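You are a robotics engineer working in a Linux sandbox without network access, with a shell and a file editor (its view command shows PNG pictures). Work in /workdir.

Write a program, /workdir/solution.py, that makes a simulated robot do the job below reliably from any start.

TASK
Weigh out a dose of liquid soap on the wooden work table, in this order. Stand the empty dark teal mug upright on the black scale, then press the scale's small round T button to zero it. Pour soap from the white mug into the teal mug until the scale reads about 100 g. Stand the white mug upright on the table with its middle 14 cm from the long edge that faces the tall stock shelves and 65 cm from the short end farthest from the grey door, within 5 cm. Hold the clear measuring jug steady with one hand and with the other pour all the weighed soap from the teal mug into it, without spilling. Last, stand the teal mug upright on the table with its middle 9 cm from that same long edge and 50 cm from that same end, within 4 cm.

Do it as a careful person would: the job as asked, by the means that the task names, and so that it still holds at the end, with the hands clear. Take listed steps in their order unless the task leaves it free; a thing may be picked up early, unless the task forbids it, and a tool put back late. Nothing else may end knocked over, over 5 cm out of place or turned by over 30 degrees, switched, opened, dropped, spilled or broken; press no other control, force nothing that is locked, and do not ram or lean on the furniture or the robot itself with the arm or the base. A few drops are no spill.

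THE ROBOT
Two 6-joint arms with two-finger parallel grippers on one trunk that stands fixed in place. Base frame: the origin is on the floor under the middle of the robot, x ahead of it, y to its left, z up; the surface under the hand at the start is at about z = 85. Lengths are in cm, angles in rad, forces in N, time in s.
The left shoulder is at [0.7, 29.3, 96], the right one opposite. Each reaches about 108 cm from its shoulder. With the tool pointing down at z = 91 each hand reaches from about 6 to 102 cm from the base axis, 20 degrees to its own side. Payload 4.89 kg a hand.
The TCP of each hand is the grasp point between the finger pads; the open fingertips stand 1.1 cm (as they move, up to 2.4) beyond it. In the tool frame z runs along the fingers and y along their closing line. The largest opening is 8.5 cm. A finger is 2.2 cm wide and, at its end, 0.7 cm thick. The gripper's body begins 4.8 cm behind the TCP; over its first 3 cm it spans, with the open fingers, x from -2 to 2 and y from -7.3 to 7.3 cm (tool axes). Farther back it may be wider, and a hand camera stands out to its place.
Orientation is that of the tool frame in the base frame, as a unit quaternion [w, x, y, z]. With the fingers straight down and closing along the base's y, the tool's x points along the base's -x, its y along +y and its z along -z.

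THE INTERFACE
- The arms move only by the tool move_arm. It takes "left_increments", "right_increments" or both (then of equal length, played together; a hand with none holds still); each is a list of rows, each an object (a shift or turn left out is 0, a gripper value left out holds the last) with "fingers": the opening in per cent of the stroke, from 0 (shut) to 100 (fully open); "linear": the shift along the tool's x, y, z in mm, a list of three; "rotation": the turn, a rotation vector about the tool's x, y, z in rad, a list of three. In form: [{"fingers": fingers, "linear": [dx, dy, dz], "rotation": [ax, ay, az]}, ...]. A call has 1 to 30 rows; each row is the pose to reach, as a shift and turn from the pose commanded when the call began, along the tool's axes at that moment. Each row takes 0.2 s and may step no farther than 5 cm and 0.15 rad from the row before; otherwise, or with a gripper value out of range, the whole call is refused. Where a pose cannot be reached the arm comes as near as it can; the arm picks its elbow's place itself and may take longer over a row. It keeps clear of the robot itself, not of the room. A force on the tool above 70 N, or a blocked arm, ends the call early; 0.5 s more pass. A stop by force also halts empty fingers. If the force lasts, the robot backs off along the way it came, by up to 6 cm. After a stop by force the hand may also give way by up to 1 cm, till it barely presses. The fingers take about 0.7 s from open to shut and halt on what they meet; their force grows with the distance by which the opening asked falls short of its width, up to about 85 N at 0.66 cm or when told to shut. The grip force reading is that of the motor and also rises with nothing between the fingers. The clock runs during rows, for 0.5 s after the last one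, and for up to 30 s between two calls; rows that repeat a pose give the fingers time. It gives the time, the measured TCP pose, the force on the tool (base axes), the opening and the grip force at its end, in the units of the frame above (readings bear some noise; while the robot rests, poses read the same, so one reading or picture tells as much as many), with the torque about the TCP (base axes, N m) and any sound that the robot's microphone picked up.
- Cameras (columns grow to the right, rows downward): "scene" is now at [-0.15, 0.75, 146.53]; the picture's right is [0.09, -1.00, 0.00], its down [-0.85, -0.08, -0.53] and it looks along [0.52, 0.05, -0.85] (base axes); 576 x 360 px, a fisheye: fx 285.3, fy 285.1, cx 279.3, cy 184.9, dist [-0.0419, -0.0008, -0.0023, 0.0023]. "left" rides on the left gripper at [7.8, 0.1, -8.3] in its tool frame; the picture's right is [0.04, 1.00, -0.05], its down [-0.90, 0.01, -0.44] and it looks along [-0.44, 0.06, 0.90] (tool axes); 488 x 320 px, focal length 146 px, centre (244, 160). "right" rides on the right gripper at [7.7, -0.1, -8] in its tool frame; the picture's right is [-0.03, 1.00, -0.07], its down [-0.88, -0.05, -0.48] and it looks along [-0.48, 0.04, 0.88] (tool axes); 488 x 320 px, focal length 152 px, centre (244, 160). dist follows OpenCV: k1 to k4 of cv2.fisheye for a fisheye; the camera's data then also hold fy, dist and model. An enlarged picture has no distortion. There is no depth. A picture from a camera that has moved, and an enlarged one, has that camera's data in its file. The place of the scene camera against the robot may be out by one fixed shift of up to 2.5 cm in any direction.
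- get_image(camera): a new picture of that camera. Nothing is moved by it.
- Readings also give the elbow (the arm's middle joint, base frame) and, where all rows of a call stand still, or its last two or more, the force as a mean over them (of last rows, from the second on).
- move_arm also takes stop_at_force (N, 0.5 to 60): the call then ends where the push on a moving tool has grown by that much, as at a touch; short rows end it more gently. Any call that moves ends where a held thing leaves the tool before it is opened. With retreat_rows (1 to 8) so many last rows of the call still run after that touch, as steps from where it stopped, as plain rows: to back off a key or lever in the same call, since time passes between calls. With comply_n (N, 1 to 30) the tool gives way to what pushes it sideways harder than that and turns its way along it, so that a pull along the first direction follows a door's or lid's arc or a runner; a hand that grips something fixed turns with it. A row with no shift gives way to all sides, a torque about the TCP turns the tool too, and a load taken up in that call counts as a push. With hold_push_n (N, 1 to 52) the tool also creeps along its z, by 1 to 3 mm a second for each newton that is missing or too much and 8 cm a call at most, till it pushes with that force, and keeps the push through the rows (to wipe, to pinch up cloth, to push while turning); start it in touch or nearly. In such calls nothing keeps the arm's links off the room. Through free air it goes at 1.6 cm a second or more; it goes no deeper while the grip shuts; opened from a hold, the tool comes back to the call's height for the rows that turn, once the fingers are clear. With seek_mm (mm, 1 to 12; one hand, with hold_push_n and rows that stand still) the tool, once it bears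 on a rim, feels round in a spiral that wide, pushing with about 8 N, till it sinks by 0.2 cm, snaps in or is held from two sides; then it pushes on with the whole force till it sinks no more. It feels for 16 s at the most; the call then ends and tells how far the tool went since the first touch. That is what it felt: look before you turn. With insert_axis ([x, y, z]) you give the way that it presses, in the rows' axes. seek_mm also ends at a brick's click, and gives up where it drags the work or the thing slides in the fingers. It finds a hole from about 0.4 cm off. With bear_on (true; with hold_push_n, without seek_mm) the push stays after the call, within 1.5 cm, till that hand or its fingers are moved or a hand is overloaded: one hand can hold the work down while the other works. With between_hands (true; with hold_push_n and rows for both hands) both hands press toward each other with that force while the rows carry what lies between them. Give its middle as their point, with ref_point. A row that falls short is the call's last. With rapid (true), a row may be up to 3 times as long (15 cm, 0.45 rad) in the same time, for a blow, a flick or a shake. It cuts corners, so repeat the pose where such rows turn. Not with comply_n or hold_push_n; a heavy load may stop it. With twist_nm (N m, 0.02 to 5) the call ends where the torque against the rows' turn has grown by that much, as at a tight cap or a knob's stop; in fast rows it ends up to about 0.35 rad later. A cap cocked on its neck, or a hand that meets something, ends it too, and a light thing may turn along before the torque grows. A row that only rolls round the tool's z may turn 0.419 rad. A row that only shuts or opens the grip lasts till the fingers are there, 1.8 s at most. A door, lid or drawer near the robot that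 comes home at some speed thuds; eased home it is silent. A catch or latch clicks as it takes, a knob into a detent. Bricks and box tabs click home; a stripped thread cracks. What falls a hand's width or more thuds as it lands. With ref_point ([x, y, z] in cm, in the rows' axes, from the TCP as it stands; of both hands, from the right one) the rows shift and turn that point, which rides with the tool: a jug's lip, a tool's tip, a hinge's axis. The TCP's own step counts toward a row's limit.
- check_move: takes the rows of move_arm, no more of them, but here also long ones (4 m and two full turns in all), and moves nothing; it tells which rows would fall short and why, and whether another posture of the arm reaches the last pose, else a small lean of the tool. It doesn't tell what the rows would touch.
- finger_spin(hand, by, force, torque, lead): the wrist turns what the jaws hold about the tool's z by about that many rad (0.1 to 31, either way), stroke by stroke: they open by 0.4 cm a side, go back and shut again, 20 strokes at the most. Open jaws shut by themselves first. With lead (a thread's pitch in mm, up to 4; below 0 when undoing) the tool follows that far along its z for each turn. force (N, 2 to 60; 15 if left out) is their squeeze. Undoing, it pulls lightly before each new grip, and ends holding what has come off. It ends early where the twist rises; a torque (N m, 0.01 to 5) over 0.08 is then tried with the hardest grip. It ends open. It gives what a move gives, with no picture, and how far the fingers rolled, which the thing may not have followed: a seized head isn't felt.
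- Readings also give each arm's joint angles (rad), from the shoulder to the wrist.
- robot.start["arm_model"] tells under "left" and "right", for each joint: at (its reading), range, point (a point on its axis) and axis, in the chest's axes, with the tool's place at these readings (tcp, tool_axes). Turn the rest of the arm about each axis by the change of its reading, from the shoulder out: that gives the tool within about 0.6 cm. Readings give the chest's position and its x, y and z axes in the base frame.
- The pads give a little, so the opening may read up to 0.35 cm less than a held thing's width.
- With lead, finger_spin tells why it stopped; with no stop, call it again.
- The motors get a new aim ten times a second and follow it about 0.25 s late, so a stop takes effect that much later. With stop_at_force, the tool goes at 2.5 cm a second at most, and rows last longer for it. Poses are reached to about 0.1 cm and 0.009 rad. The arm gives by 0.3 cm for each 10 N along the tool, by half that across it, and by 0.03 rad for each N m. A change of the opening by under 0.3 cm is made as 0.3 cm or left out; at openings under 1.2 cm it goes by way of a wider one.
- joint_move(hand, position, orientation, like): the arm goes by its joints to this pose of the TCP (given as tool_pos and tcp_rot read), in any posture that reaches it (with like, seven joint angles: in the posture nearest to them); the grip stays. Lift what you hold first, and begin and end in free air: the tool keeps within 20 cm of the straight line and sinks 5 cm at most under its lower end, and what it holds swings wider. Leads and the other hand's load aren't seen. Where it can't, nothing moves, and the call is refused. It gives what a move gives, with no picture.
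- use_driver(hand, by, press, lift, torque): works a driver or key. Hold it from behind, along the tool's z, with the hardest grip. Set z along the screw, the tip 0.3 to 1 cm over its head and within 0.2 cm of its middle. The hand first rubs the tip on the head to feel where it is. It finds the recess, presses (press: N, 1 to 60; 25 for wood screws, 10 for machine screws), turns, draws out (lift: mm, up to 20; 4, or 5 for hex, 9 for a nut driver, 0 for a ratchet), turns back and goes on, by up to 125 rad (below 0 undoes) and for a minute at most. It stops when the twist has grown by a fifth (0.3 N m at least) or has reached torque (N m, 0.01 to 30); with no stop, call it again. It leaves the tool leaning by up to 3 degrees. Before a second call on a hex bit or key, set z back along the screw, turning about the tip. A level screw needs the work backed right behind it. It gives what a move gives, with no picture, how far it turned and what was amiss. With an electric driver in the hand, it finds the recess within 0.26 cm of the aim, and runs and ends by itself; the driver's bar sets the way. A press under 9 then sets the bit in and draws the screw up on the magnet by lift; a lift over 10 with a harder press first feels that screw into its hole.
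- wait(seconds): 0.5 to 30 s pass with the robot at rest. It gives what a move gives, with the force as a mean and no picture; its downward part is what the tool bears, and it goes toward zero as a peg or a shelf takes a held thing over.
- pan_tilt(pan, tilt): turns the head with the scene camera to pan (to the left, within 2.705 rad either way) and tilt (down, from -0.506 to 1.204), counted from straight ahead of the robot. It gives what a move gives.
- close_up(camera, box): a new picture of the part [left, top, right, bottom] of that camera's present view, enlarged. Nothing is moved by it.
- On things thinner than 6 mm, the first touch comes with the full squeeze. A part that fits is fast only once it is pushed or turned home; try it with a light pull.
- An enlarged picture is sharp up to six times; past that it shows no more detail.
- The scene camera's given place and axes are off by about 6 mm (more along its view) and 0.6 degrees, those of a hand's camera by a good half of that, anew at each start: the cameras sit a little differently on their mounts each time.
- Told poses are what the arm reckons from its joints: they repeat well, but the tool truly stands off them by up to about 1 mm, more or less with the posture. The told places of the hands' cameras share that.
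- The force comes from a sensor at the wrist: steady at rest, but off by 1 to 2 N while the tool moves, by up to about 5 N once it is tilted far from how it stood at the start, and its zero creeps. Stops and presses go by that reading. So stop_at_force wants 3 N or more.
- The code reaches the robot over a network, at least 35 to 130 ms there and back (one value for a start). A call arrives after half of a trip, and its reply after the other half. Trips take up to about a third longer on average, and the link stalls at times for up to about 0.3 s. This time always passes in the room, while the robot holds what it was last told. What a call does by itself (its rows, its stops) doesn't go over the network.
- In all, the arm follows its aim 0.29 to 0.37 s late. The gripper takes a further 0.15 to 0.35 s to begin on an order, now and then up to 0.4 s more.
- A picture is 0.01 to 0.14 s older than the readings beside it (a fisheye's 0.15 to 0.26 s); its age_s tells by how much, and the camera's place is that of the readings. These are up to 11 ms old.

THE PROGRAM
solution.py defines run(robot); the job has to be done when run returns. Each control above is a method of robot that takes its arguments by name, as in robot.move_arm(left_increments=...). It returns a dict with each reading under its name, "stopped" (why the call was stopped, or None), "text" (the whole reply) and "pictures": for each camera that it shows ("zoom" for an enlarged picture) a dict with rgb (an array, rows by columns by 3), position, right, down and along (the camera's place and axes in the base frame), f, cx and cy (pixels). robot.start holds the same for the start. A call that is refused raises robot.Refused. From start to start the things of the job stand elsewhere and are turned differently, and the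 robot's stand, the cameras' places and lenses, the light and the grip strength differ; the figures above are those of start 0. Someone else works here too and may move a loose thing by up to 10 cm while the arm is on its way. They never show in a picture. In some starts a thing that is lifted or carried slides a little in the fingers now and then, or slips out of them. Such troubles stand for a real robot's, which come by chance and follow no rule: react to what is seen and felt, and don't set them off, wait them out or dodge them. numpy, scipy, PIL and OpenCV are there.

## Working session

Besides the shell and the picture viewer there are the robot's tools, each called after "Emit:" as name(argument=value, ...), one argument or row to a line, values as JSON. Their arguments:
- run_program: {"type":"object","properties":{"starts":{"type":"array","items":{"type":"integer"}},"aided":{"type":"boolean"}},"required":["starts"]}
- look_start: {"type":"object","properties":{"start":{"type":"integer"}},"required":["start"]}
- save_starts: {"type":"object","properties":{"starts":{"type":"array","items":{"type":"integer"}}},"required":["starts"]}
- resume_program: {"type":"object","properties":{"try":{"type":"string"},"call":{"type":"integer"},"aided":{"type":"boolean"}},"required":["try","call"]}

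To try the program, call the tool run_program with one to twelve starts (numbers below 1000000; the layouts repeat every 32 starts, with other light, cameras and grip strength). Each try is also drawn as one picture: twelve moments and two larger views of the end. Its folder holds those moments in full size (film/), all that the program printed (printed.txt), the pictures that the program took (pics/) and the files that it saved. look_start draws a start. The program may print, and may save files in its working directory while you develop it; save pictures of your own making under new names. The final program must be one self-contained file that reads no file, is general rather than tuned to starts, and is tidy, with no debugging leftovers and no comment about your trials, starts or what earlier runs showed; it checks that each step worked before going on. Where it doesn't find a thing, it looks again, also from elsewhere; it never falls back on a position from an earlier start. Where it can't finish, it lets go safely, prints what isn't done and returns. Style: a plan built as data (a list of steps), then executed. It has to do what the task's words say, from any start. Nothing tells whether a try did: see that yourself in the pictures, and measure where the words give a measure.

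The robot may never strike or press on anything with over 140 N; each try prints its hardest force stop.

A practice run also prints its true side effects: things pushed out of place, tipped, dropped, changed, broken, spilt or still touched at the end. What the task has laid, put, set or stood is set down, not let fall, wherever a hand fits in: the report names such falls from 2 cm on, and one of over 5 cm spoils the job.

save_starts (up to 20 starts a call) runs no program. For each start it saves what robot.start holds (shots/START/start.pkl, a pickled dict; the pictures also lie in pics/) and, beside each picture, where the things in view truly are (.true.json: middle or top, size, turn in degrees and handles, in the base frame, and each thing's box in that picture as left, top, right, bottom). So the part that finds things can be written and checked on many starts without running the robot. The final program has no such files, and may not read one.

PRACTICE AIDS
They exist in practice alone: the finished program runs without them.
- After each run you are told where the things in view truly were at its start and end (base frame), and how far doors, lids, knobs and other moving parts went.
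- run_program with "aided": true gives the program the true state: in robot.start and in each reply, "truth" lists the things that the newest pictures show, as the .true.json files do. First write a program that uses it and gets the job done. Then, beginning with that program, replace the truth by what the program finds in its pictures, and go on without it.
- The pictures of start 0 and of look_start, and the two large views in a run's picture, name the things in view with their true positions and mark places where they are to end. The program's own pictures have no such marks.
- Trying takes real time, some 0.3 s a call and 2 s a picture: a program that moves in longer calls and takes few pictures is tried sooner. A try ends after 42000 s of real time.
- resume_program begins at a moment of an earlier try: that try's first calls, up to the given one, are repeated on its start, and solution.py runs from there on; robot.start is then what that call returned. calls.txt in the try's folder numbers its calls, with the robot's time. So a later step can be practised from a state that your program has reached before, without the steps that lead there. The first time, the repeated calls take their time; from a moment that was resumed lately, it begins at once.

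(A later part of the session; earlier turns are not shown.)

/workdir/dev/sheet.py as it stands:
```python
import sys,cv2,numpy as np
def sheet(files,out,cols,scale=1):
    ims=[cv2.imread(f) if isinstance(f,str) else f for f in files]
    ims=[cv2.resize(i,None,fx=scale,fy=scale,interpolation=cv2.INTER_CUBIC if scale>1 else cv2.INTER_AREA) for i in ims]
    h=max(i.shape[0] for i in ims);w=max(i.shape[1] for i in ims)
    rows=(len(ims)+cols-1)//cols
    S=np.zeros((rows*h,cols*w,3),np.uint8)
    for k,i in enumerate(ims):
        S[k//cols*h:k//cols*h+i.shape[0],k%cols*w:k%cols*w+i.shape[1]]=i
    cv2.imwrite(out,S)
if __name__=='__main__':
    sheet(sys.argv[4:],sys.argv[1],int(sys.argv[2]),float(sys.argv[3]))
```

```bash
cd /workdir && ls && ls runs | tail -40 && python dev/t_moved.py 013; wc -l dev/parts/*
```

```text
dev
pics
runs
shots
solution.py
start0
009_start5
009_start6
009_start7
009_start8
009_start9
010_start10
010_start11
010_start12
010_start13
010_start14
010_start15
010_start32
010_start33
010_start34
010_start35
010_start36
010_start8
011_start13
012_start12
012_start13
012_start36
012_start37
012_start38
012_start39
012_start40
012_start41
012_start42
012_start43
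013_start44
013_start45
013_start46
013_start47
013_start64
013_start65
013_start66
013_start67
013_start68
013_start69
013_start70
013_start71
013_start44 []
013_start45 []
013_start46 []
013_start47 []
013_start64 []
013_start65 ['p96 t253 measuring jug [41.4 13.1 91.3] -> [36.2 18.2 91.4]', 'p97 t253 measuring jug [36.2 18.2 91.4] -> [36.1 17.5 91.6]']
013_start66 ['p48 t118 worn soap end [114.7   0.1  85.9] -> [115.4  -7.1  85.9]']
013_start67 []
013_start68 []
013_start69 []
013_start70 []
013_start71 ['p104 t265 measuring jug [41.8 15.  92.5] -> [46.5 12.6 92.5]']
   41 dev/parts/00_head.py
  103 dev/parts/10_geometry.py
  121 dev/parts/20_view.py
  352 dev/parts/30_find.py
   22 dev/parts/34_font.py
   38 dev/parts/35_read.py
  162 dev/parts/40_arm.py
   96 dev/parts/50_body.py
  118 dev/parts/60_bench.py
  132 dev/parts/70_choose.py
  376 dev/parts/80_job.py
   64 dev/parts/90_plan.py
 1625 total
```

```bash
cd /workdir && cat runs/013_start65/printed.txt | head -100; ls runs/013_start65; cat runs/013_start65/log.txt | cut -c1-220 | head -150
```

```text
Trouble while trying to hold the jug and pour the soap into it: the measuring jug seems to have been moved.
The job is done.
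calls.txt
film
film.png
log.pkl
log.txt
pics
printed.txt
solution.py
 13   25.9 p4     camera [-0.11  0.11 -0.45] q 0.61
 13   25.9 p4     camera [-0.04 -0.35  0.41] q 0.7
 13   25.9 p4     table [28.12 26.12 84.44] 4.95 q 0.68 goals [94.09 17.77 84.44] [78.71 21.46 84.44]
 13   25.9 p4     find scale 4 [60.56 15.54 86.24] q 0.51 err [-0.04 -0.36  0.44 -0.07]
 13   25.9 p4     find teal 4 [80.12 10.96 94.24] q 0.66 err [-0.08 -0.14  0.44  0.  ]
 13   25.9 p4     find white 4 [91.47  4.62 94.24] q 0.45 err [-0.03 -0.38  0.44  0.  ]
 18   25.9 p9     head [-1.3  -1.21  1.22] q 2.78
 19   25.9 p10    others softener [ 85.1 -26.7] 0.67 press [103.9 -20. ] 0.45 jar [80.7 -1.1] 1.00 bottle [73.2 -7.3] 0.59
 21   25.9 p12    find jug 1 [41.14 11.41 98.94] q 0.4 err [-0.15 -0.35  0.39  1.33]
 21   25.9 p12  STEP find the table and the things on it True real 61 cpu 8
 24   25.9 p15    others softener [ 85.1 -26.7] 0.66 press [103.9 -20. ] 0.45 jar [79.9 -1.1] 1.00 bottle [73.2 -7.3] 0.67
 25   25.9 p16    find scale 1 [60.46 15.56 86.24] q 0.73 err [-0.14 -0.34  0.44  0.1 ]
 26   25.9 p17    find jug 1 [41.12 11.4  98.94] q 0.43 err [-0.16 -0.36  0.39  0.64]
 27   25.9 p18    find teal 1 [80.1  10.74 94.24] q 0.66 err [-0.1  -0.36  0.44  0.  ]
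 28   25.9 p19    find white 1 [91.6   4.62 94.24] q 0.54 err [ 0.1  -0.38  0.44  0.  ]
 29   42.0 p19  BEGIN grip the teal mug left [79.28 17.31 96.69] y-82 p45  cost 0.26 best 0.26
 30   42.0 p20    find teal 1 [80.16 11.23 94.24] q 0.68 err [-0.04  0.13  0.44  0.  ]
 32   44.7 p21    find teal 1 [80.16 11.24 94.24] q 0.64 err [-0.04  0.14  0.44  0.  ]
 34   47.3 p22    held d [ 0.1  -0.   -0.24] 0.0 q 0.72 err [-0.03  0.04  0.2   0.  ]
 36   51.6 p22    fingers left 60 6.99 79.5
 38   53.9 p23    held d [-0.02  0.03 -0.04] -0.43 q 0.71 err [0.07 0.11 0.1  0.  ]
 39   59.5 p23  BEGIN stand the teal mug there left [61.13 14.14 97.89] y-150 p45  cost 0.04 best 0.04
 41   59.5 p25    find scale 2 [60.31 15.59 86.24] q 0.4 err [-0.32 -0.31  0.44 -0.79]
 42   59.5 p26    held d [-0.   -0.    0.01] -0.02 q 0.7 err [0.06 0.03 0.17 0.  ]
 44   65.7 p26  STOP stopped in row 13 (left hand): touch {} [[1.0, -1.0, 1.0]]
 45   67.4 p26    fingers left 100 8.51 0.1
 47   70.3 p27    find teal 1 [60.43 13.85 96.04] q 0.72 err [0.13 0.15 0.44 0.  ]
 47   70.3 p27  STEP stand the teal mug on the scale True real 150 cpu 15
 51   75.3 p30    others softener [ 85.1 -26.7] 0.67 press [103.9 -20. ] 0.45 jar [79.9 -1.1] 1.00 bottle [73.2 -7.3] 0.68
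 52   75.3 p31    find scale 1 [60.44 15.56 86.24] q 0.67 err [-0.17 -0.34  0.44 -0.05]
 53   75.3 p32    find jug 1 [41.12 11.39 98.94] q 0.44 err [-0.16 -0.37  0.39  0.79]
 54   75.3 p33    find teal 1 [60.3  13.45 96.04] q 0.64 err [ 0.   -0.25  0.44  0.  ]
 55   75.3 p34    find white 1 [91.61  4.61 94.24] q 0.53 err [ 0.11 -0.39  0.44  0.  ]
 56   81.3 p34  BEGIN press the button left [54.9  24.27 94.95] y-90 p65  cost 0.36 best 0.36
 58   81.3 p36    find scale 2 [60.38 15.64 86.24] q 0.54 err [-0.23 -0.26  0.44 -0.34]
 59   81.3 p37    refine scale q 0.57 err [-0.38 -0.11  0.34 -1.39]
 60   84.6 p37    fingers left 0 0.0 58.4
 62   89.7 p37  STOP stopped in row 11 (left hand): touch {'heard': 'click'} [[-0.0, 1.0, 5.0]]
 65   97.9 p37    fingers left 100 8.47 0.0
 66   97.9 p38    read 0 q 0.97 tilt 
 66   97.9 p38  STEP zero the scale True real 215 cpu 18
 69   97.9 p41    others softener [ 85.2 -26.7] 0.66 press [103.9 -20. ] 0.45 jar [79.9 -1.1] 1.00 bottle [73.2 -7.3] 0.64
 70   97.9 p42    find scale 1 [60.44 15.56 86.24] q 0.67 err [-0.16 -0.34  0.44 -0.05]
 71   97.9 p43    find jug 1 [41.12 11.39 98.94] q 0.44 err [-0.16 -0.36  0.39  0.8 ]
 72   97.9 p44    find teal 1 [60.3  13.45 96.04] q 0.64 err [ 0.   -0.25  0.44  0.  ]
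 73   97.9 p45    find white 1 [91.6   4.61 94.24] q 0.53 err [ 0.1  -0.39  0.44  0.  ]
 74   97.9 p46    read 0 q 0.97 tilt 
 75  107.8 p46  BEGIN grip the white mug left [91.47 11.03 96.69] y-90 p45  cost 0.52 best 0.52
 76  107.8 p47    find white 1 [91.56  5.06 94.24] q 0.67 err [0.06 0.06 0.44 0.  ]
 78  110.4 p48    find white 1 [91.54  5.08 94.24] q 0.6 err [0.04 0.08 0.44 0.  ]
 80  113.1 p49    held d [ 0.06  0.03 -0.24] 0.0 q 0.62 err [0.07 0.02 0.2  0.  ]
 82  117.4 p49    fingers left 60 6.92 80.1
 84  119.7 p50    held d [ 0.06 -0.02  0.03] 0.32 q 0.62 err [0.05 0.04 0.25 0.  ]
 85  126.2 p50  BEGIN pour left [ 65.32  22.25 105.37] y-120 p45 [-120.    0.] cost 0.14 best 0.14
 86  126.2 p51    held d [-0.07  0.02  0.  ] -1.18 q 0.63 err [ 0.02 -0.06  0.19  0.  ]
 89  126.2 p54    find teal 3 [60.28 13.48 96.04] q 0.42 err [-0.02 -0.22  0.44  0.  ]
 90  126.2 p54    check True every row is in reach
 92  131.2 p55    read 0 q 0.96 tilt 30.0
 93  131.2 p56    held d [-0.04 -0.02 -0.02] -0.0 q 0.56 err [-0.06 -0.11  0.13 31.  ]
 96  135.1 p57    read 0 q 0.97 tilt 33.5
 97  135.1 p58    held d [ 0.01 -0.   -0.02] 0.0 q 0.55 err [-0.   -0.15  0.16 34.  ]
100  139.1 p59    read 0 q 0.97 tilt 37.0
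101  139.1 p60    held d [-0.   -0.03 -0.03] -0.0 q 0.56 err [-0.06 -0.09  0.1  38.  ]
104  143.0 p61    read 0 q 0.97 tilt 40.5
105  143.0 p62    held d [-0.01  0.02 -0.03] 0.0 q 0.58 err [ 0.   -0.12  0.09 41.  ]
108  147.0 p63    read 0 q 0.97 tilt 44.0
109  147.0 p64    held d [-0.01 -0.02 -0.05] 0.0 q 0.6 err [-0.1  -0.13  0.13 45.  ]
112  150.9 p65    read 0 q 0.97 tilt 47.5
113  150.9 p66    held d [ 0.   -0.01 -0.06] -0.0 q 0.58 err [-0.02 -0.14  0.05 48.  ]
116  154.8 p67    read 3 q 0.95 tilt 51.0
117  154.8 p68    held d [-0.   -0.02 -0.08] 0.0 q 0.59 err [-0.07 -0.08  0.06 52.  ]
120  158.7 p69    read 3 q 0.95 tilt 54.5
121  158.7 p70    held d [-0.02 -0.08 -0.05] 0.0 q 0.56 err [-0.06 -0.12  0.12 55.  ]
124  162.6 p71    read 33 q 0.93 tilt 58.0
125  162.6 p72    held d [-0.06 -0.01 -0.03] -0.0 q 0.56 err [-0.01 -0.1   0.13 59.  ]
128  166.4 p73    read 34 q 0.94 tilt 61.5
129  166.4 p74    held d [-0.02 -0.04 -0.06] -0.0 q 0.52 err [-0.06 -0.09  0.08 62.  ]
132  170.3 p75    read 68 q 0.96 tilt 65.0
133  170.3 p76    held d [-0.   -0.06 -0.1 ] -0.0 q 0.51 err [-0.12 -0.12  0.01 66.  ]
136  176.5 p77    read 71 q 0.92 tilt 67.3 nod 10
137  176.5 p78    held d [-0.02 -0.04 -0.06] -0.0 q 0.54 err [-0.04 -0.16  0.03 60.  ]
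140  182.4 p79    read 71 q 0.92 tilt 69.4 nod 9
141  182.4 p80    held d [ 0.02 -0.05 -0.06] 0.0 q 0.53 err [-0.08 -0.13  0.06 62.  ]
144  188.3 p81    read 98 q 0.96 tilt 71.4 nod 9
149  198.6 p82    read 99 q 0.96 tilt 0.0
149  198.6 p82  STEP pour 100 g of soap into the teal mug True real 1877 cpu 29
150  204.2 p82  BEGIN stand the white mug there left [93.69 18.48 96.1 ] y-60 p46  cost 0.14 best 0.14
151  204.2 p83    held d [ 0.01 -0.04 -0.05] -0.3 q 0.62 err [0.05 0.03 0.18 1.  ]
153  209.6 p83  STOP stopped in row 13 (left hand): touch {} [[0.0, -1.0, 1.0]]
154  211.5 p83    fingers left 100 8.51 0.0
156  214.4 p84    find white 1 [93.91 17.99 94.24] q 0.67 err [-0.09  0.09  0.44  0.  ]
156  214.4 p84  STEP stand the white mug at its place True real 1969 cpu 30
157  219.3 p84    miss [ 0.55 -0.11 -0.1 ] [-0.15 -0.62 -0.17] 
160  219.3 p87    others softener [ 85.1 -26.7] 0.67 press [104.4 -26. ] 0.46 jar [79.9 -1.1] 1.00 bottle [73.2 -7.3] 0.67
161  219.3 p88    find scale 1 [60.41 15.55 86.24] q 0.67 err [-0.2  -0.35  0.44 -0.26]
162  219.3 p89    find jug 1 [41.12 11.39 98.94] q 0.44 err [-0.16 -0.36  0.39  0.72]
163  219.3 p90    find teal 1 [60.32 13.43 96.04] q 0.63 err [ 0.02 -0.27  0.44  0.  ]
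164  219.3 p91    find white 1 [93.99 17.54 94.24] q 0.56 err [-0.01 -0.36  0.44  0.  ]
165  231.1 p91  BEGIN grip the teal mug right [59.59  7.5  98.49] y82 p45  cost 1.09 best 1.09
166  231.1 p92    find teal 1 [60.26 13.53 96.04] q 0.73 err [-0.04 -0.17  0.44  0.  ]
168  233.8 p93    find teal 1 [60.26 13.58 96.04] q 0.65 err [-0.04 -0.12  0.44  0.  ]
170  236.5 p94    held d [ 0.1  -0.03 -0.21] 0.0 q 0.73 err [ 0.01 -0.03  0.22  0.  ]
172  240.5 p94    fingers right 60 6.85 79.9
174  242.8 p95    held d [ 0.02  0.11 -0.04] -1.43 q 0.71 err [-0.05  0.08  0.2   0.  ]
175  249.2 p95  BEGIN pour right [ 30.16   4.27 114.43] y74 p47 [30. 44.] cost 0.47 best 0.47
176  252.6 p95  BEGIN take the jug's handle left [42.21 28.19 98.67] y-94 p20  cost 0.02 best 0.02
178  252.6 p97    find jug 2 [35.13 16.36 98.94] q 0.15 err [ 0.03 -0.24  0.09 -1.53]
178  252.6 p97  PRINT Trouble while trying to hold the jug and pour the soap into it: the measuring jug seems to have been moved.
179  252.6 p98    held d [ 0.01 -0.    0.01] 1.32 q 0.74 err [-0.06 -0.02  0.15  1.  ]
181  264.4 p98  BEGIN put the teal mug down right [60.65 12.79 97.87] y113 p45  cost 0.05 best 0.05
182  264.4 p99    held d [0.06 0.02 0.05] -0.1 q 0.71 err [-0.11  0.03  0.15  2.  ]
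184  269.8 p99  STOP stopped in row 13 (right hand): touch {} [[-1.0, 1.0, 1.0]]
185  271.7 p99    fingers right 100 8.51 0.0
187  274.6 p100   find teal 1 [60.35 13.25 96.04] q 0.71 err [ 0.05 -0.25  0.44  0.  ]
191  280.2 p103   others softener [ 85.1 -26.7] 0.67 press [103.9 -20. ] 0.45 jar [79.9 -1.1] 1.00 bottle [73.2 -7.3] 0.66
192  280.2 p104   find scale 1 [60.4  15.55 86.24] q 0.66 err [-0.21 -0.35  0.44 -0.39]
193  280.2 p105   find jug 1 [34.97 16.68 98.94] q 0.37 err [-0.23 -0.31  0.39 -0.24]
194  280.2 p106   find teal 1 [60.27 13.13 96.04] q 0.65 err [-0.03 -0.37  0.44  0.  ]
195  280.2 p107   find white 1 [93.99 17.55 94.24] q 0.56 err [-0.01 -0.35  0.44  0.  ]
196  291.9 p107 BEGIN grip the teal mug right [57.51  7.51 98.49] y64 p45  cost 1.73 best 1.73
197  291.9 p108   find teal 1 [60.27 13.33 96.04] q 0.73 err [-0.03 -0.17  0.44  0.  ]
199  294.5 p109   find teal 1 [60.23 13.38 96.04] q 0.59 err [-0.07 -0.12  0.44  0.  ]
201  297.2 p110   held d [ 0.09 -0.04 -0.21] 0.0 q 0.72 err [ 0.   -0.06  0.23  0.  ]
203  301.3 p110   fingers right 60 7.03 79.6
205  303.6 p111   held d [-0.03  0.03 -0.03] -1.29 q 0.71 err [0.02 0.05 0.17 0.  ]
206  310.8 p111 BEGIN pour right [ 22.88  12.64 114.46] y81 p46 [15. 66.] cost 1.18 best 1.18
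207  315.0 p111 BEGIN take the jug's handle left [47.52 27.88 98.67] y-138 p20  cost 0.01 best 0.01
209  315.0 p113   find jug 2 [35.17 17.23 98.94] q 0.25 err [-0.03  0.23  0.39 12.6 ]
211  323.7 p113   fingers left 18 2.15 78.1
212  323.7 p114   held d [ 0.27 -0.04  0.1 ] 2.09 q 0.74 err [-0.03  0.05  0.18  3.  ]
213  323.7 p114   check True every row is in reach
216  330.5 p115   held d [ 0.    0.07 -0.06] -0.0 q 0.71 err [ 0.1   0.02  0.17 49.  ]
219  339.6 p116   held d [-0.03  0.04 -0.05] 0.0 q 0.69 err [ 0.1   0.07  0.14 74.  ]
222  348.8 p117   held d [-0.03  0.08 -0.05] -0.0 q 0.59 err [ 0.12  0.07  0.1  94.  ]
225  382.5 p118   held d [-0.02  0.06 -0.03] 0.0 q 0.62 err [  0.16   0.04  -0.03 111.  ]
230  395.4 p119   held d [ 0.02 -0.   -0.03] 0.03 q 0.73 err [-0.06  0.01  0.2   1.  ]
230  395.4 p119   level 0.7
231  398.0 p119   fingers left 100 8.51 0.1
232  400.9 p119 STEP hold the jug and pour the soap into it True real 4070 cpu 51
236  423.6 p119 BEGIN stand the teal mug there right [77.73 21.31 96.03] y7 p44  cost 0.24 best 0.24
237  423.6 p120   held d [0.09 0.07 0.12] 3.23 q 0.72 err [-0.05  0.15  0.14  4.  ]
239  428.9 p120 STOP stopped in row 13 (right hand): touch {} [[0.0, -0.0, 2.0]]
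240  430.6 p120   fingers right 100 8.51 0.2
242  433.6 p121   find teal 1 [78.66 21.13 94.24] q 0.65 err [-0.14  0.03  0.44  0.  ]
242  433.6 p121 STEP stand the teal mug at its place True real 4183 cpu 52
247  447.2 p124   others softener [ 85.1 -26.7] 0.67 press [103.9 -20. ] 0.45 jar [79.9 -1.1] 1.00 bottle [73.2 -7.3] 0.69
248  447.2 p125   find scale 1 [60.45 15.55 86.24] q 0.73 err [-0.15 -0.35  0.44  0.06]
249  447.2 p126   find jug 1 [35.11 16.75 98.94] q 0.38 err [-0.07 -0.37  0.39  0.3 ]
250  447.2 p127   find teal 1 [78.8  20.84 94.24] q 0.66 err [ 0.   -0.26  0.44  0.  ]
251  447.2 p128   find white 1 [93.99 17.54 94.24] q 0.58 err [-0.01 -0.36  0.44  0.  ]
```

```bash
cd /workdir && grep -n "" runs/013_start65/calls.txt | awk -F'[ :]+' '{print}' | cut -c1-200 | sed -n '225,262p'; ls runs/013_start65/pics | sed -n '185,200p'; cat dev/lib.py; cat dev/shim.py
```

```text
225:225 382.6 s get_image
226:226 387.7 s move_arm
227:227 390.2 s wait
228:228 393.3 s move_arm
229:229 395.4 s move_arm
230:230 395.5 s get_image
231:231 398.0 s move_arm
232:232 400.9 s move_arm
233:233 405.3 s move_arm
234:234 411.8 s move_arm
235:235 417.7 s move_arm
236:236 423.6 s move_arm
237:237 423.7 s get_image
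238:238 425.8 s move_arm
239:239 428.9 s move_arm
240:240 430.6 s move_arm
241:241 433.6 s move_arm
242:242 433.6 s get_image
243:243 440.6 s move_arm
244:244 447.2 s move_arm
245:245 447.2 s close_up
246:246 447.3 s get_image
247:247 447.4 s get_image
248:248 448.0 s close_up
249:249 448.6 s close_up
250:250 449.3 s close_up
251:251 449.6 s close_up
188_zoom.json
188_zoom.png
189_zoom.json
189_zoom.png
190_zoom.json
190_zoom.png
193_right.json
193_right.png
195_right.json
195_right.png
197_right.json
197_right.png
201_right.json
201_right.png
205_left.json
205_left.png
import glob,pickle,sys,os,time
sys.path.insert(0,'/workdir/dev')
from sheet import sheet
for _f in sorted(glob.glob('/workdir/dev/parts/*.py')): exec(compile(open(_f).read(),_f,'exec'))
np.set_printoptions(precision=2,suppress=True,linewidth=200)
def st_pose(st,h):
    w,x,y,z=st[h+'_tcp_rot']; T=shift(st[h+'_tool_pos']); T[:3,:3]=Rotation.from_quat([x,y,z,w]).as_matrix(); return T
def load(run):
    L=pickle.load(open(f'/workdir/runs/{run}/log.pkl','rb'))
    for p in L:
        if 'png' in p: p['rgb']=cv2.imdecode(p.pop('png'),1)
    return L
def vw(p): return View(p,st_pose(p['st'],p['cam'])[:3,:3]@p['corr'] if p['cam']!='scene' else p['corr'])
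def pick(L,cam,tag): return [p for p in L if p['cam']==cam and p['tag']==tag][0]
def truth(L,name): return [t for t in L[-1]['st']['truth'] if t['name']==name]
def overlay(view,outline,s=2,pad=25,size=None):
    im=cv2.resize(view.image[...,::-1].astype(np.uint8),None,fx=s,fy=s,interpolation=cv2.INTER_CUBIC)
    uv=(view.project(outline.reshape(-1,2,3).mean(1))+0.5)*s
    for u,v in np.clip(uv,-99,9999): cv2.circle(im,(int(u),int(v)),1,(0,255,0),-1)
    l,t=np.clip(uv.min(0)-pad*s,0,view.size*s-20).astype(int); r,b=np.clip(uv.max(0)+pad*s,20,9999).astype(int)
    im=im[t:b,l:r]
    if size: k=size/max(im.shape[:2]); im=cv2.resize(im,None,fx=k,fy=k,interpolation=cv2.INTER_AREA)
    return np.ascontiguousarray(im)


# ==== DEV SHIM
import time as _tm, pickle as _pk, traceback as _tb
np.set_printoptions(precision=2, suppress=True, linewidth=200)
_LOG, _PICS, _ST = [], [], {'t': 0, 'n': 0, 'truth': [], 'job': None, 'by': {}}
_T0 = _tm.time()
def _say(*a): _LOG.append(f"{_ST['n']:3d} {_ST['t']:6.1f} p{len(_PICS)-1:<3d} " + ' '.join(str(np.round(x, 2)) if isinstance(x, (float, np.floating, np.ndarray)) else str(x) for x in a))
def _err(name, pose):
    T = _ST['truth']; p = pose if pose.shape == (3,) else origin(pose)
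    try:
        if name == 'scale':
            t = _ST['by']['table scale pan']; return np.append(place(pose, PAN) - t['top'], wrap(yaw_of(pose) - t['yaw'] * DEG) / DEG)
        if name == 'jug':
            t = _ST['by']['measuring jug']; return np.append(p - t['centre'] + 1.35 * heading(t['yaw'] * DEG) - 7.25 * UP, wrap(yaw_of(pose) - t['yaw'] * DEG) / DEG)
        c = p - 4.9 * UP if pose.shape == (3,) else place(pose, -4.9 * UP)
        t = min([x for x in T if x['name'] == 'tooth mug'], key=lambda x: length(x['centre'] - c)); return np.append(c - t['centre'], t['tilt'])
    except Exception: return ''
def _wrap(owner, name, after):
    old = getattr(owner, name) if owner else globals()[name]
    def new(*a, **k):
        r = old(*a, **k); after(r, *a, **k); return r
    setattr(owner, name, new) if owner else globals().__setitem__(name, new)
def _call(r, body, control, **k):
    _ST['n'] += 1; _ST['t'] = body.readings['time_s']; _ST['truth'] = r.get('truth', []); _ST['by'].update({t['name']: t for t in _ST['truth']})
    if control in ('get_image', 'close_up'):
        j = _ST['job']; p = dict(list(r['pictures'].values())[0]); p['png'] = cv2.imencode('.png', p.pop('rgb'), [cv2.IMWRITE_PNG_COMPRESSION, 1])[1]
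        p.update(cam=k['camera'], tag=' '.join(f.name for f in _tb.extract_stack()[-8:-2] if f.name not in ('new', 'look', 'look_at', 'run', 'carry_out', '<listcomp>'))[-32:], st={a: v for a, v in body.readings.items() if a not in ('pictures', 'arm_model')},
                 corr=body.corrections[k['camera']].copy(), poses=dict(j.bench.poses), table=j.bench.table, by=dict(j.bench.bystanders), grip=j.load.grip if j.load else None); _PICS.append(p)
    extra = {a: v for a, v in r.items() if ('sound' in a or 'hear' in a or 'micro' in a) and v}
    if r.get('stopped') or extra: _say('STOP', (r.get('stopped') or '').replace('the force on the tool changed by as much as was asked', 'touch').split('; the commanded')[0], extra, [np.round(r[h + '_force']).tolist() for h in HANDS if h + '_increments' in k])
_wrap(Body, 'call', _call)
_wrap(Bench, 'find', lambda r, b, name, views, near: _say('  find', name, len(views), origin(r[0]), 'q', r[1], 'err', _err(name, r[0])))
_wrap(None, 'refine_scale', lambda r, *a: _say('  refine scale q', r[1], 'err', _err('scale', r[0])))
_wrap(None, 'fit_held', lambda r, v, m, u: _say('  held d', origin(np.linalg.inv(m) @ r[0]), rotvec(np.linalg.inv(m) @ r[0])[1] / DEG, 'q', r[1], 'err', _err('mug', r[0])))
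_wrap(None, 'read_display', lambda r, *a: _say('  read', r[0], 'q', r[1], 'tilt', _ST.get('tilt', '')))
_wrap(Pour, 'tip', lambda r, p, t, rate: _ST.update(tilt=f'{t / DEG:.1f}'))
_wrap(Pour, 'nod', lambda r, p, t, n: _ST.update(tilt=f'{t / DEG:.1f} nod {n}'))
_wrap(Body, 'play', lambda r, b, h, rows, **k: b.is_at(h, rows[-1], .45, .03) or b.readings['stopped'] or _say('  miss', origin(np.linalg.inv(rows[-1]) @ b.tool(h)), rotvec(np.linalg.inv(rows[-1]) @ b.tool(h)) / DEG, b.readings['text'][:200] if not r else ''))
_wrap(None, 'soap_level', lambda r, *a: _say('  level', r))
_wrap(None, 'camera_correction', lambda r, *a: _say('  camera', r[0], 'q', r[1]))
_wrap(None, 'head_correction', lambda r, *a: _say('  head', r[0], 'q', r[1]))
_wrap(None, 'find_table', lambda r, *a: _say('  table', origin(r[0]), yaw_of(r[0]) / DEG, 'q', r[1], 'goals', place(r[0], [65, -14, 0]), place(r[0], [50, -9, 0])))
_wrap(None, 'find_bystanders', lambda r, *a: _say('  others', *[f'{n} {b[0, :2].round(1)} {q:.2f}' for n, (b, q) in r.items()]))
_wrap(Body, 'can_play', lambda r, b, *a: _say('  check', r, b.readings['text'][:200]))
_wrap(Body, 'set_fingers', lambda r, b, h, o: _say('  fingers', h, o, b.opening(h), b.readings[h + '_finger_force']))
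def _begin(c, job, ch, act):
    z = c.start[:3, 2]; d = c.detail
    _say('BEGIN', act, c.hand, origin(c.start), f"y{math.atan2(z[1], z[0]) / DEG:.0f} p{-math.asin(z[2]) / DEG:.0f}", (d[0] if isinstance(d, tuple) else d) / DEG if act == 'pour' else '', 'cost', c.cost, 'best', min(x.cost for x in ch))
_wrap(Job, 'begin', _begin)
_wrap(Job, '__init__', lambda r, j, robot: _ST.update(job=j))
_wrap(None, 'carry_out', lambda r, j, s: _say('STEP', s.words, r, 'real', round(_tm.time() - _T0), 'cpu', round(_tm.process_time())))
_print, _run = print, run
def print(*a): _say('PRINT', *a); _print(*a)
def run(robot):
    try: _run(robot)
    finally:
        open('log.txt', 'w').write('\n'.join(_LOG) + '\n'); _pk.dump(_PICS, open('log.pkl', 'wb'))
```

```bash
cd /workdir && cat dev/parts/00_head.py dev/parts/40_arm.py dev/parts/50_body.py
```

```text
"""Weigh out 100 g of liquid soap and pour it into the measuring jug.

Lengths are in cm, in the base frame. Angles are in rad unless written with DEG.
A pose is a 4x4 matrix; most helpers also take whole arrays of angles or poses.
The job is the list PLAN at the end of the file.
"""
import itertools
import math
import re
from dataclasses import dataclass

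import cv2
import numpy as np
from scipy import optimize
from scipy.spatial.distance import cdist
from scipy.spatial.transform import Rotation

DEG = math.pi / 180
UP = np.array([0.0, 0.0, 1.0])
HANDS = ("left", "right")
OTHER = {"left": "right", "right": "left"}

# Shapes of the things. A mug's or the jug's place is the middle of its rim.
MUG_HEIGHT, MUG_DEPTH, MUG_RIM, MUG_BORE, MUG_FOOT = 9.8, 9.5, 3.65, 3.38, 3.05
JUG_HEIGHT, JUG_RIM, JUG_FOOT, JUG_SPOUT = 14.5, 5.9, 4.9, 7.2
# The scale's frame lies in the middle of its top, with x along the line of digits.
SCALE_SIZE, SCALE_HEIGHT = (16.8, 21.9), 1.8
PAN = np.array([0.0, 1.8, 0.0])
BUTTON = np.array([5.5, -8.6, 0.25])
DISPLAY, DISPLAY_SIZE = np.array([0.0, -8.55, 0.1]), (6.0, 2.4)
TABLE_TOP, TABLE_WIDTH = 85.0, 70.0


class Trouble(Exception):
    """A step cannot be finished."""


class NoWay(Trouble):
    """An arm has no clear way to where it is needed."""


# ---------------------------------------------------------------- the arms

# The right arm; the left one is its mirror image. A ball is (x, y, z, radius).
SHOULDER = np.array([6.0, -42.0, 96.0])
UPPER_ARM, FOREARM, WRIST_SIDE, WRIST_LINK, HAND_LENGTH = 42.5, 39.2, 13.4, 10.0, 24.2
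JOINT_LOW = np.array([-2.96, -1.65, 0.15, -1.15, 0.2, -3.04])
JOINT_HIGH = np.array([2.96, 1.95, 2.86, 4.76, 2.9, 3.04])
MIRROR = np.diag([1.0, -1.0, 1.0, 1.0])
UPPER_ARM_BALLS = np.array([(0, 13.8, z, 5.5) for z in (14, 21, 28, 35)] + [(0, 13.8, UPPER_ARM, 8.5)])
FOREARM_BALLS = np.array([(0, 0.7, 0, 6.5)] + [(0, 0.7, z, 4.5) for z in (8, 14, 20, 26, 32)] + [(0, -1, FOREARM, 5)])
WRIST_BALLS = np.array([(0, -6.5, 0, 4.3), (-2, 0, 0, 5), (4, 0, 0, 4.3)])
HAND_BALLS = np.array([(0, 0, -26, 5), (0, 0, -21, 4.3), (0, 0, -17, 4.3), (0, 0, -13, 4.3), (0, 0, -9, 4.2),
                       (-4, 0, -12, 2), (8.3, 0, -9.3, 2.4), (5, 0, -10.5, 1.8)]
                      + [(0, side * y, z, radius) for side in (-1, 1)
                         for y, z, radius in ((5, -7, 2.4), (5.4, -4, 2), (4.6, -1.5, 1.3), (4.4, 0.5, 1.3))])
MUG_BALLS = np.array([(0, 0, -MUG_HEIGHT / 2, MUG_RIM)] + [(*point, 0.6) for depth in (0.5, MUG_HEIGHT - 0.5)
                                                          for point in ring(3.2, -depth, 8)[:, 0]])
TRUNK = (-5, 0, 12, 0, 160)
CLEARANCE, LEAST_ROOM, LOW_CLUTTER = 0.8, 0.1, 2.0


def sided(hand, pose):
    return MIRROR @ pose @ MIRROR if hand == "left" else pose


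def link_frames(joints):
    """The frames of the right arm's upper arm, forearm, wrist and tool."""
    swing, lean, bend, nod, wag, roll = np.moveaxis(joints, -1, 0)
    upper = shift(SHOULDER) @ turn("z", swing) @ turn("y", lean)
    fore = upper @ shift(UPPER_ARM * UP) @ turn("y", bend)
    wrist = fore @ shift([0, WRIST_SIDE, FOREARM]) @ turn("y", -nod)
    flange = wrist @ shift([WRIST_LINK, 0, 0]) @ turn("x", math.pi / 2 - wag) @ turn("z", -roll)
    return upper, fore, wrist, flange @ turn("y", math.pi) @ shift(HAND_LENGTH * UP)


def solve_arm(hand, tool):
    """The joint angles for a tool pose, elbow up. Out of reach the elbow is straight, beyond its limit."""
    flange = sided(hand, tool) @ shift(-HAND_LENGTH * UP) @ turn("y", math.pi)
    x, y, z = np.moveaxis(origin(flange) - SHOULDER, -1, 0)
    out = np.sqrt(np.maximum(x * x + y * y - WRIST_SIDE ** 2, 0))
    swing = np.arctan2(y, x) - np.arctan2(WRIST_SIDE, out)
    local = turn("z", -swing) @ flange
    wag, slope = np.arccos(np.clip(-local[..., 1, 2], -1, 1)), np.arctan2(local[..., 0, 2], local[..., 2, 2])
    roll = -yaw_of(turn("x", wag - math.pi / 2) @ turn("y", -slope) @ local)
    out, z = out - WRIST_LINK * np.cos(slope), z + WRIST_LINK * np.sin(slope)
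    bend = np.arccos(np.clip((out * out + z * z - UPPER_ARM ** 2 - FOREARM ** 2) / (2 * UPPER_ARM * FOREARM), -1, 1))
    lean = np.arctan2(out, z) - np.arctan2(FOREARM * np.sin(bend), UPPER_ARM + FOREARM * np.cos(bend))
    middle = (JOINT_LOW[3] + JOINT_HIGH[3]) / 2
    return vec(swing, lean, bend, middle + wrap(lean + bend - slope - middle), wag, roll)


def balls_at(pose, balls):
    centres = place(pose, balls[:, :3])
    return np.concatenate([centres, np.broadcast_to(balls[:, 3:], centres.shape[:-1] + (1,))], -1)


def arm_balls(hand, tool, grip=None):
    """Balls that cover the arm, the wrist, the hand and, if there is a grip, the mug."""
    upper, fore, wrist, _ = link_frames(solve_arm(hand, tool))
    side = MIRROR if hand == "left" else np.eye(4)
    arm = np.concatenate([balls_at(side @ upper, UPPER_ARM_BALLS), balls_at(side @ fore, FOREARM_BALLS)], -2)
    mug = [] if grip is None else [balls_at(tool @ np.linalg.inv(grip), MUG_BALLS)]
    return [arm, balls_at(side @ wrist, WRIST_BALLS), balls_at(tool, HAND_BALLS)] + mug


def gap_between(balls, others):
    """The least gap between each set of balls and one other set."""
    gaps = (cdist(balls[..., :3].reshape(-1, 3), others[:, :3]) - others[:, 3]).min(-1)
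    return (gaps.reshape(balls.shape[:-1]) - balls[..., 3]).min(-1)


def unease(room, needed=LEAST_ROOM):
    """The cost of coming this close to something."""
    return np.where(room >= needed, np.exp(-room / 1.5) + 5 * np.maximum(CLEARANCE - room, 0), np.inf)


@dataclass
class Space:
    """What one arm has to keep clear of: the table top, upright cylinders and balls."""
    hand: str
    top: float
    posts: np.ndarray
    balls: np.ndarray

    def room(self, tools, grip):
        """For each tool pose the gaps to all obstacles; 0.05 rad to a joint's limit count as 1 cm."""
        parts = arm_balls(self.hand, tools, grip)
        balls, arm, hand = np.concatenate(parts, -2), parts[0], parts[2]
        z, radius = balls[..., 2, None], balls[..., 3, None]
        beside = cdist(balls[..., :2].reshape(-1, 2), self.posts[:, :2]).reshape(z.shape[:-1] + (-1,)) - self.posts[:, 2]
        beyond = np.maximum(z - self.posts[:, 4], self.posts[:, 3] - z)
        to_posts = (np.hypot(np.maximum(beside, 0), np.maximum(beyond, 0)) - radius).min(-2)
        to_table = np.min([(part[..., 2] - part[..., 3]).min(-1) for part in parts[:3]], 0) - self.top - LOW_CLUTTER
        front, arm = hand[..., 3:, None, :], arm[..., None, :, :]
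        to_itself = (length((front - arm)[..., :3]) - (front + arm)[..., 3]).min((-1, -2))
        joints = solve_arm(self.hand, tools)
        to_limits = 20 * np.minimum(joints - JOINT_LOW, JOINT_HIGH - joints)
        return np.concatenate([to_posts, vec(to_table, to_itself, gap_between(balls, self.balls)), to_limits], -1)

    def cost(self, paths, grip=None):
        """How tight each path of tool poses is; infinite where it cannot be gone."""
        return np.where(self.jumps(paths), np.inf, unease(self.room(paths, grip).min(1)).sum(-1))

    def jumps(self, paths):
        return np.abs(np.diff(solve_arm(self.hand, paths), axis=1)).max((1, 2)) > 0.9

    def route(self, start, end, grip=None):
        """A clear path of tool poses, or None. With a grip it keeps the mug upright.

        Plain bulges of the direct way are tried first, then random changes of those that lack the least room.
        """
        family = Swings(self.hand, start, end) if grip is None else Carries(self.hand, start, end, grip)
        needed = np.minimum(CLEARANCE, self.room(np.array([start, end]), grip).min(0) - 0.2)
        swerves, chance = np.stack([family.bulges, 0 * family.bulges], 1), np.random.default_rng(0)
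        for boldness in (1, 1, 0.7, 0.7, 0.5, 0.3, 0):
            paths = family.tools(detours(*family.ends, swerves))
            room = self.room(paths, grip).min(1)
            lack = np.maximum(needed - room, 0).sum(-1) + 99 * self.jumps(paths)
            if lack.min() == 0:
                travel = length(np.diff(origin(paths @ shift(-10 * UP)), axis=1)).sum(-1)
                return paths[np.argmin(lack + unease(room, needed).sum(-1) + 0.002 * travel)]
            swerves = np.repeat(swerves[np.argsort(lack)[:8]], 20, 0)
            swerves = swerves + boldness * family.spread * chance.normal(size=swerves.shape)
        return None


def detours(start, end, swerves):
    """Curves from one list of values to another; each swerve is a pair of a bulge and an S-bend."""
    time = np.linspace(0, 1, 30)[:, None]
    return start + (end - start) * time * time * (3 - 2 * time) + np.sin(math.pi * time * [1, 2]) * [1, 0.6] @ swerves


class Swings:
    """Ways for an empty hand, in terms of the joint angles."""
    spread = np.array([0.2, 0.15, 0.2, 0.3, 0.3, 0.3])
    bulges = np.array([(swing, lean, bend, lean + bend, 0, 0) for swing, lean, bend
                       in grid([0, -0.25, -0.5, 0.2], [0, -0.1, -0.2, -0.35, -0.5], [0, -0.3])])

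    def __init__(self, hand, start, end):
        self.hand, self.ends = hand, solve_arm(hand, np.array([start, end]))

    def tools(self, curves):
        return sided(self.hand, link_frames(curves)[3])


class Carries:
    """Ways for a held mug, in terms of its place and yaw. It turns that way round which keeps the wrist off its stop."""
    spread = np.array([8, 8, 4, 0.4])
    bulges = grid([0, -10, 10], [0, -10, 10], [0, 4, 8, 14, 20], [0, -0.35, 0.35])

    def __init__(self, hand, start, end, grip):
        tools = np.array([start, end])
        mugs = tools @ np.linalg.inv(grip)
        arm_yaws = solve_arm(hand, tools)[:, 0] * (-1 if hand == "left" else 1)
        self.grip = grip
        self.ends = np.column_stack([origin(mugs), arm_yaws + (yaw_of(mugs) - arm_yaws) % (2 * math.pi)])

    def tools(self, curves):
        x, y, z, yaw = np.moveaxis(curves, -1, 0)
        return shift(vec(x, y, np.maximum(z, self.ends[:, 2].min()))) @ turn("z", yaw) @ self.grip


# ---------------------------------------------------------------- the robot

# A pace is (cm, rad) a row.
BRISK, STEADY, GENTLE, CREEP = (3.6, 0.12), (2.0, 0.08), (0.9, 0.05), (0.25, 0.02)
OPEN, ON_MUG, ON_HANDLE, SHUT = 100, 60, 18, 0


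class Body:
    """The robot's controls in terms of tool poses and views."""

    def __init__(self, robot):
        self.robot = robot
        self.readings, self.heard = dict(robot.start), None
        self.aims = {hand: self.tool(hand) for hand in HANDS}
        self.corrections = {camera: np.zeros(3) for camera in HANDS + ("scene",)}
        self.scene = robot.start["pictures"]["scene"]

    def call(self, control, **arguments):
        try:
            reply = getattr(self.robot, control)(**arguments)
        except self.robot.Refused as refusal:
            raise Trouble(f"{control} was refused: {refusal}") from refusal
        self.readings.update(reply)
        self.heard = reply.get("heard")
        return reply

    def tool(self, hand):
        pose = shift(self.readings[f"{hand}_tool_pos"])
        pose[:3, :3] = Rotation.from_quat(np.roll(self.readings[f"{hand}_tcp_rot"], -1)).as_matrix()
        return pose

    def opening(self, hand):
        return self.readings[f"{hand}_gripper_width"]

    def is_at(self, hand, pose, distance=1.0, angle=0.06):
        miss = np.linalg.inv(pose) @ self.tool(hand)
        return length(origin(miss)) < distance and length(rotvec(miss)) < angle

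    def increments(self, hand, rows):
        return {f"{hand}_increments": [{"linear": (10 * origin(step)).tolist(), "rotation": rotvec(step).tolist()}
                                       for step in np.linalg.inv(self.aims[hand]) @ rows]}

    def can_play(self, hand, rows):
        """Whether the robot itself finds that it reaches all these tool poses."""
        return not re.search(r"fall short: row", self.call("check_move", **self.increments(hand, rows))["text"])

    def play(self, hand, rows, **options):
        """Move through tool poses, one a row; tells whether the last was reached."""
        for part in np.array_split(rows, math.ceil(len(rows) / 30)):
            stopped = self.call("move_arm", **self.increments(hand, part), **options)["stopped"]
            exact = not stopped and self.is_at(hand, part[-1], 0.2, 0.015)
            self.aims[hand] = part[-1] if exact else self.tool(hand)
            if stopped or not self.is_at(hand, part[-1]):
                return False
        return True

    def follow(self, hand, path, pace, **options):
        path = np.concatenate([[self.aims[hand]], np.reshape(path, (-1, 4, 4))])
        return self.play(hand, paced(path, *pace), **options)

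    def go(self, hand, path, pace, **options):
        if not self.follow(hand, path, pace, **options):
            raise Trouble(f"the {hand} hand did not get there: {self.readings['stopped'] or 'it fell short'}")

    def touch(self, hand, pose, force):
        """Creep toward a pose till something pushes back; tells whether something did."""
        self.follow(hand, pose, CREEP, stop_at_force=force)
        return bool(self.readings["stopped"])

    def set_fingers(self, hand, opening):
        self.call("move_arm", **{f"{hand}_increments": [{"fingers": opening}] * 3})

    def wait(self, seconds):
        self.call("wait", seconds=seconds)

    def view(self, camera, picture):
        axes = self.tool(camera)[:3, :3] if camera in HANDS else np.eye(3)
        return View(picture, axes @ self.corrections[camera])

    def look(self, camera):
        return self.view(camera, self.call("get_image", camera=camera)["pictures"][camera])

    def aim_head(self, pan, tilt):
        self.call("pan_tilt", pan=pan, tilt=tilt)
        self.wait(0.5)
        self.scene = self.look("scene").picture

    def look_at(self, camera, point, radius):
        """An enlarged view of what lies within a radius of the point."""
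        whole = self.look(camera) if camera in HANDS else self.view(camera, self.scene)
        middle = np.clip(whole.project(point), 10, whole.size - 10)
        half = max(radius * whole.pixels_per_cm(point), 10)
        box = np.clip([middle - half, middle + half], 0, whole.size).astype(int).ravel().tolist()
        return self.view(camera, self.call("close_up", camera=camera, box=box)["pictures"]["zoom"])
```

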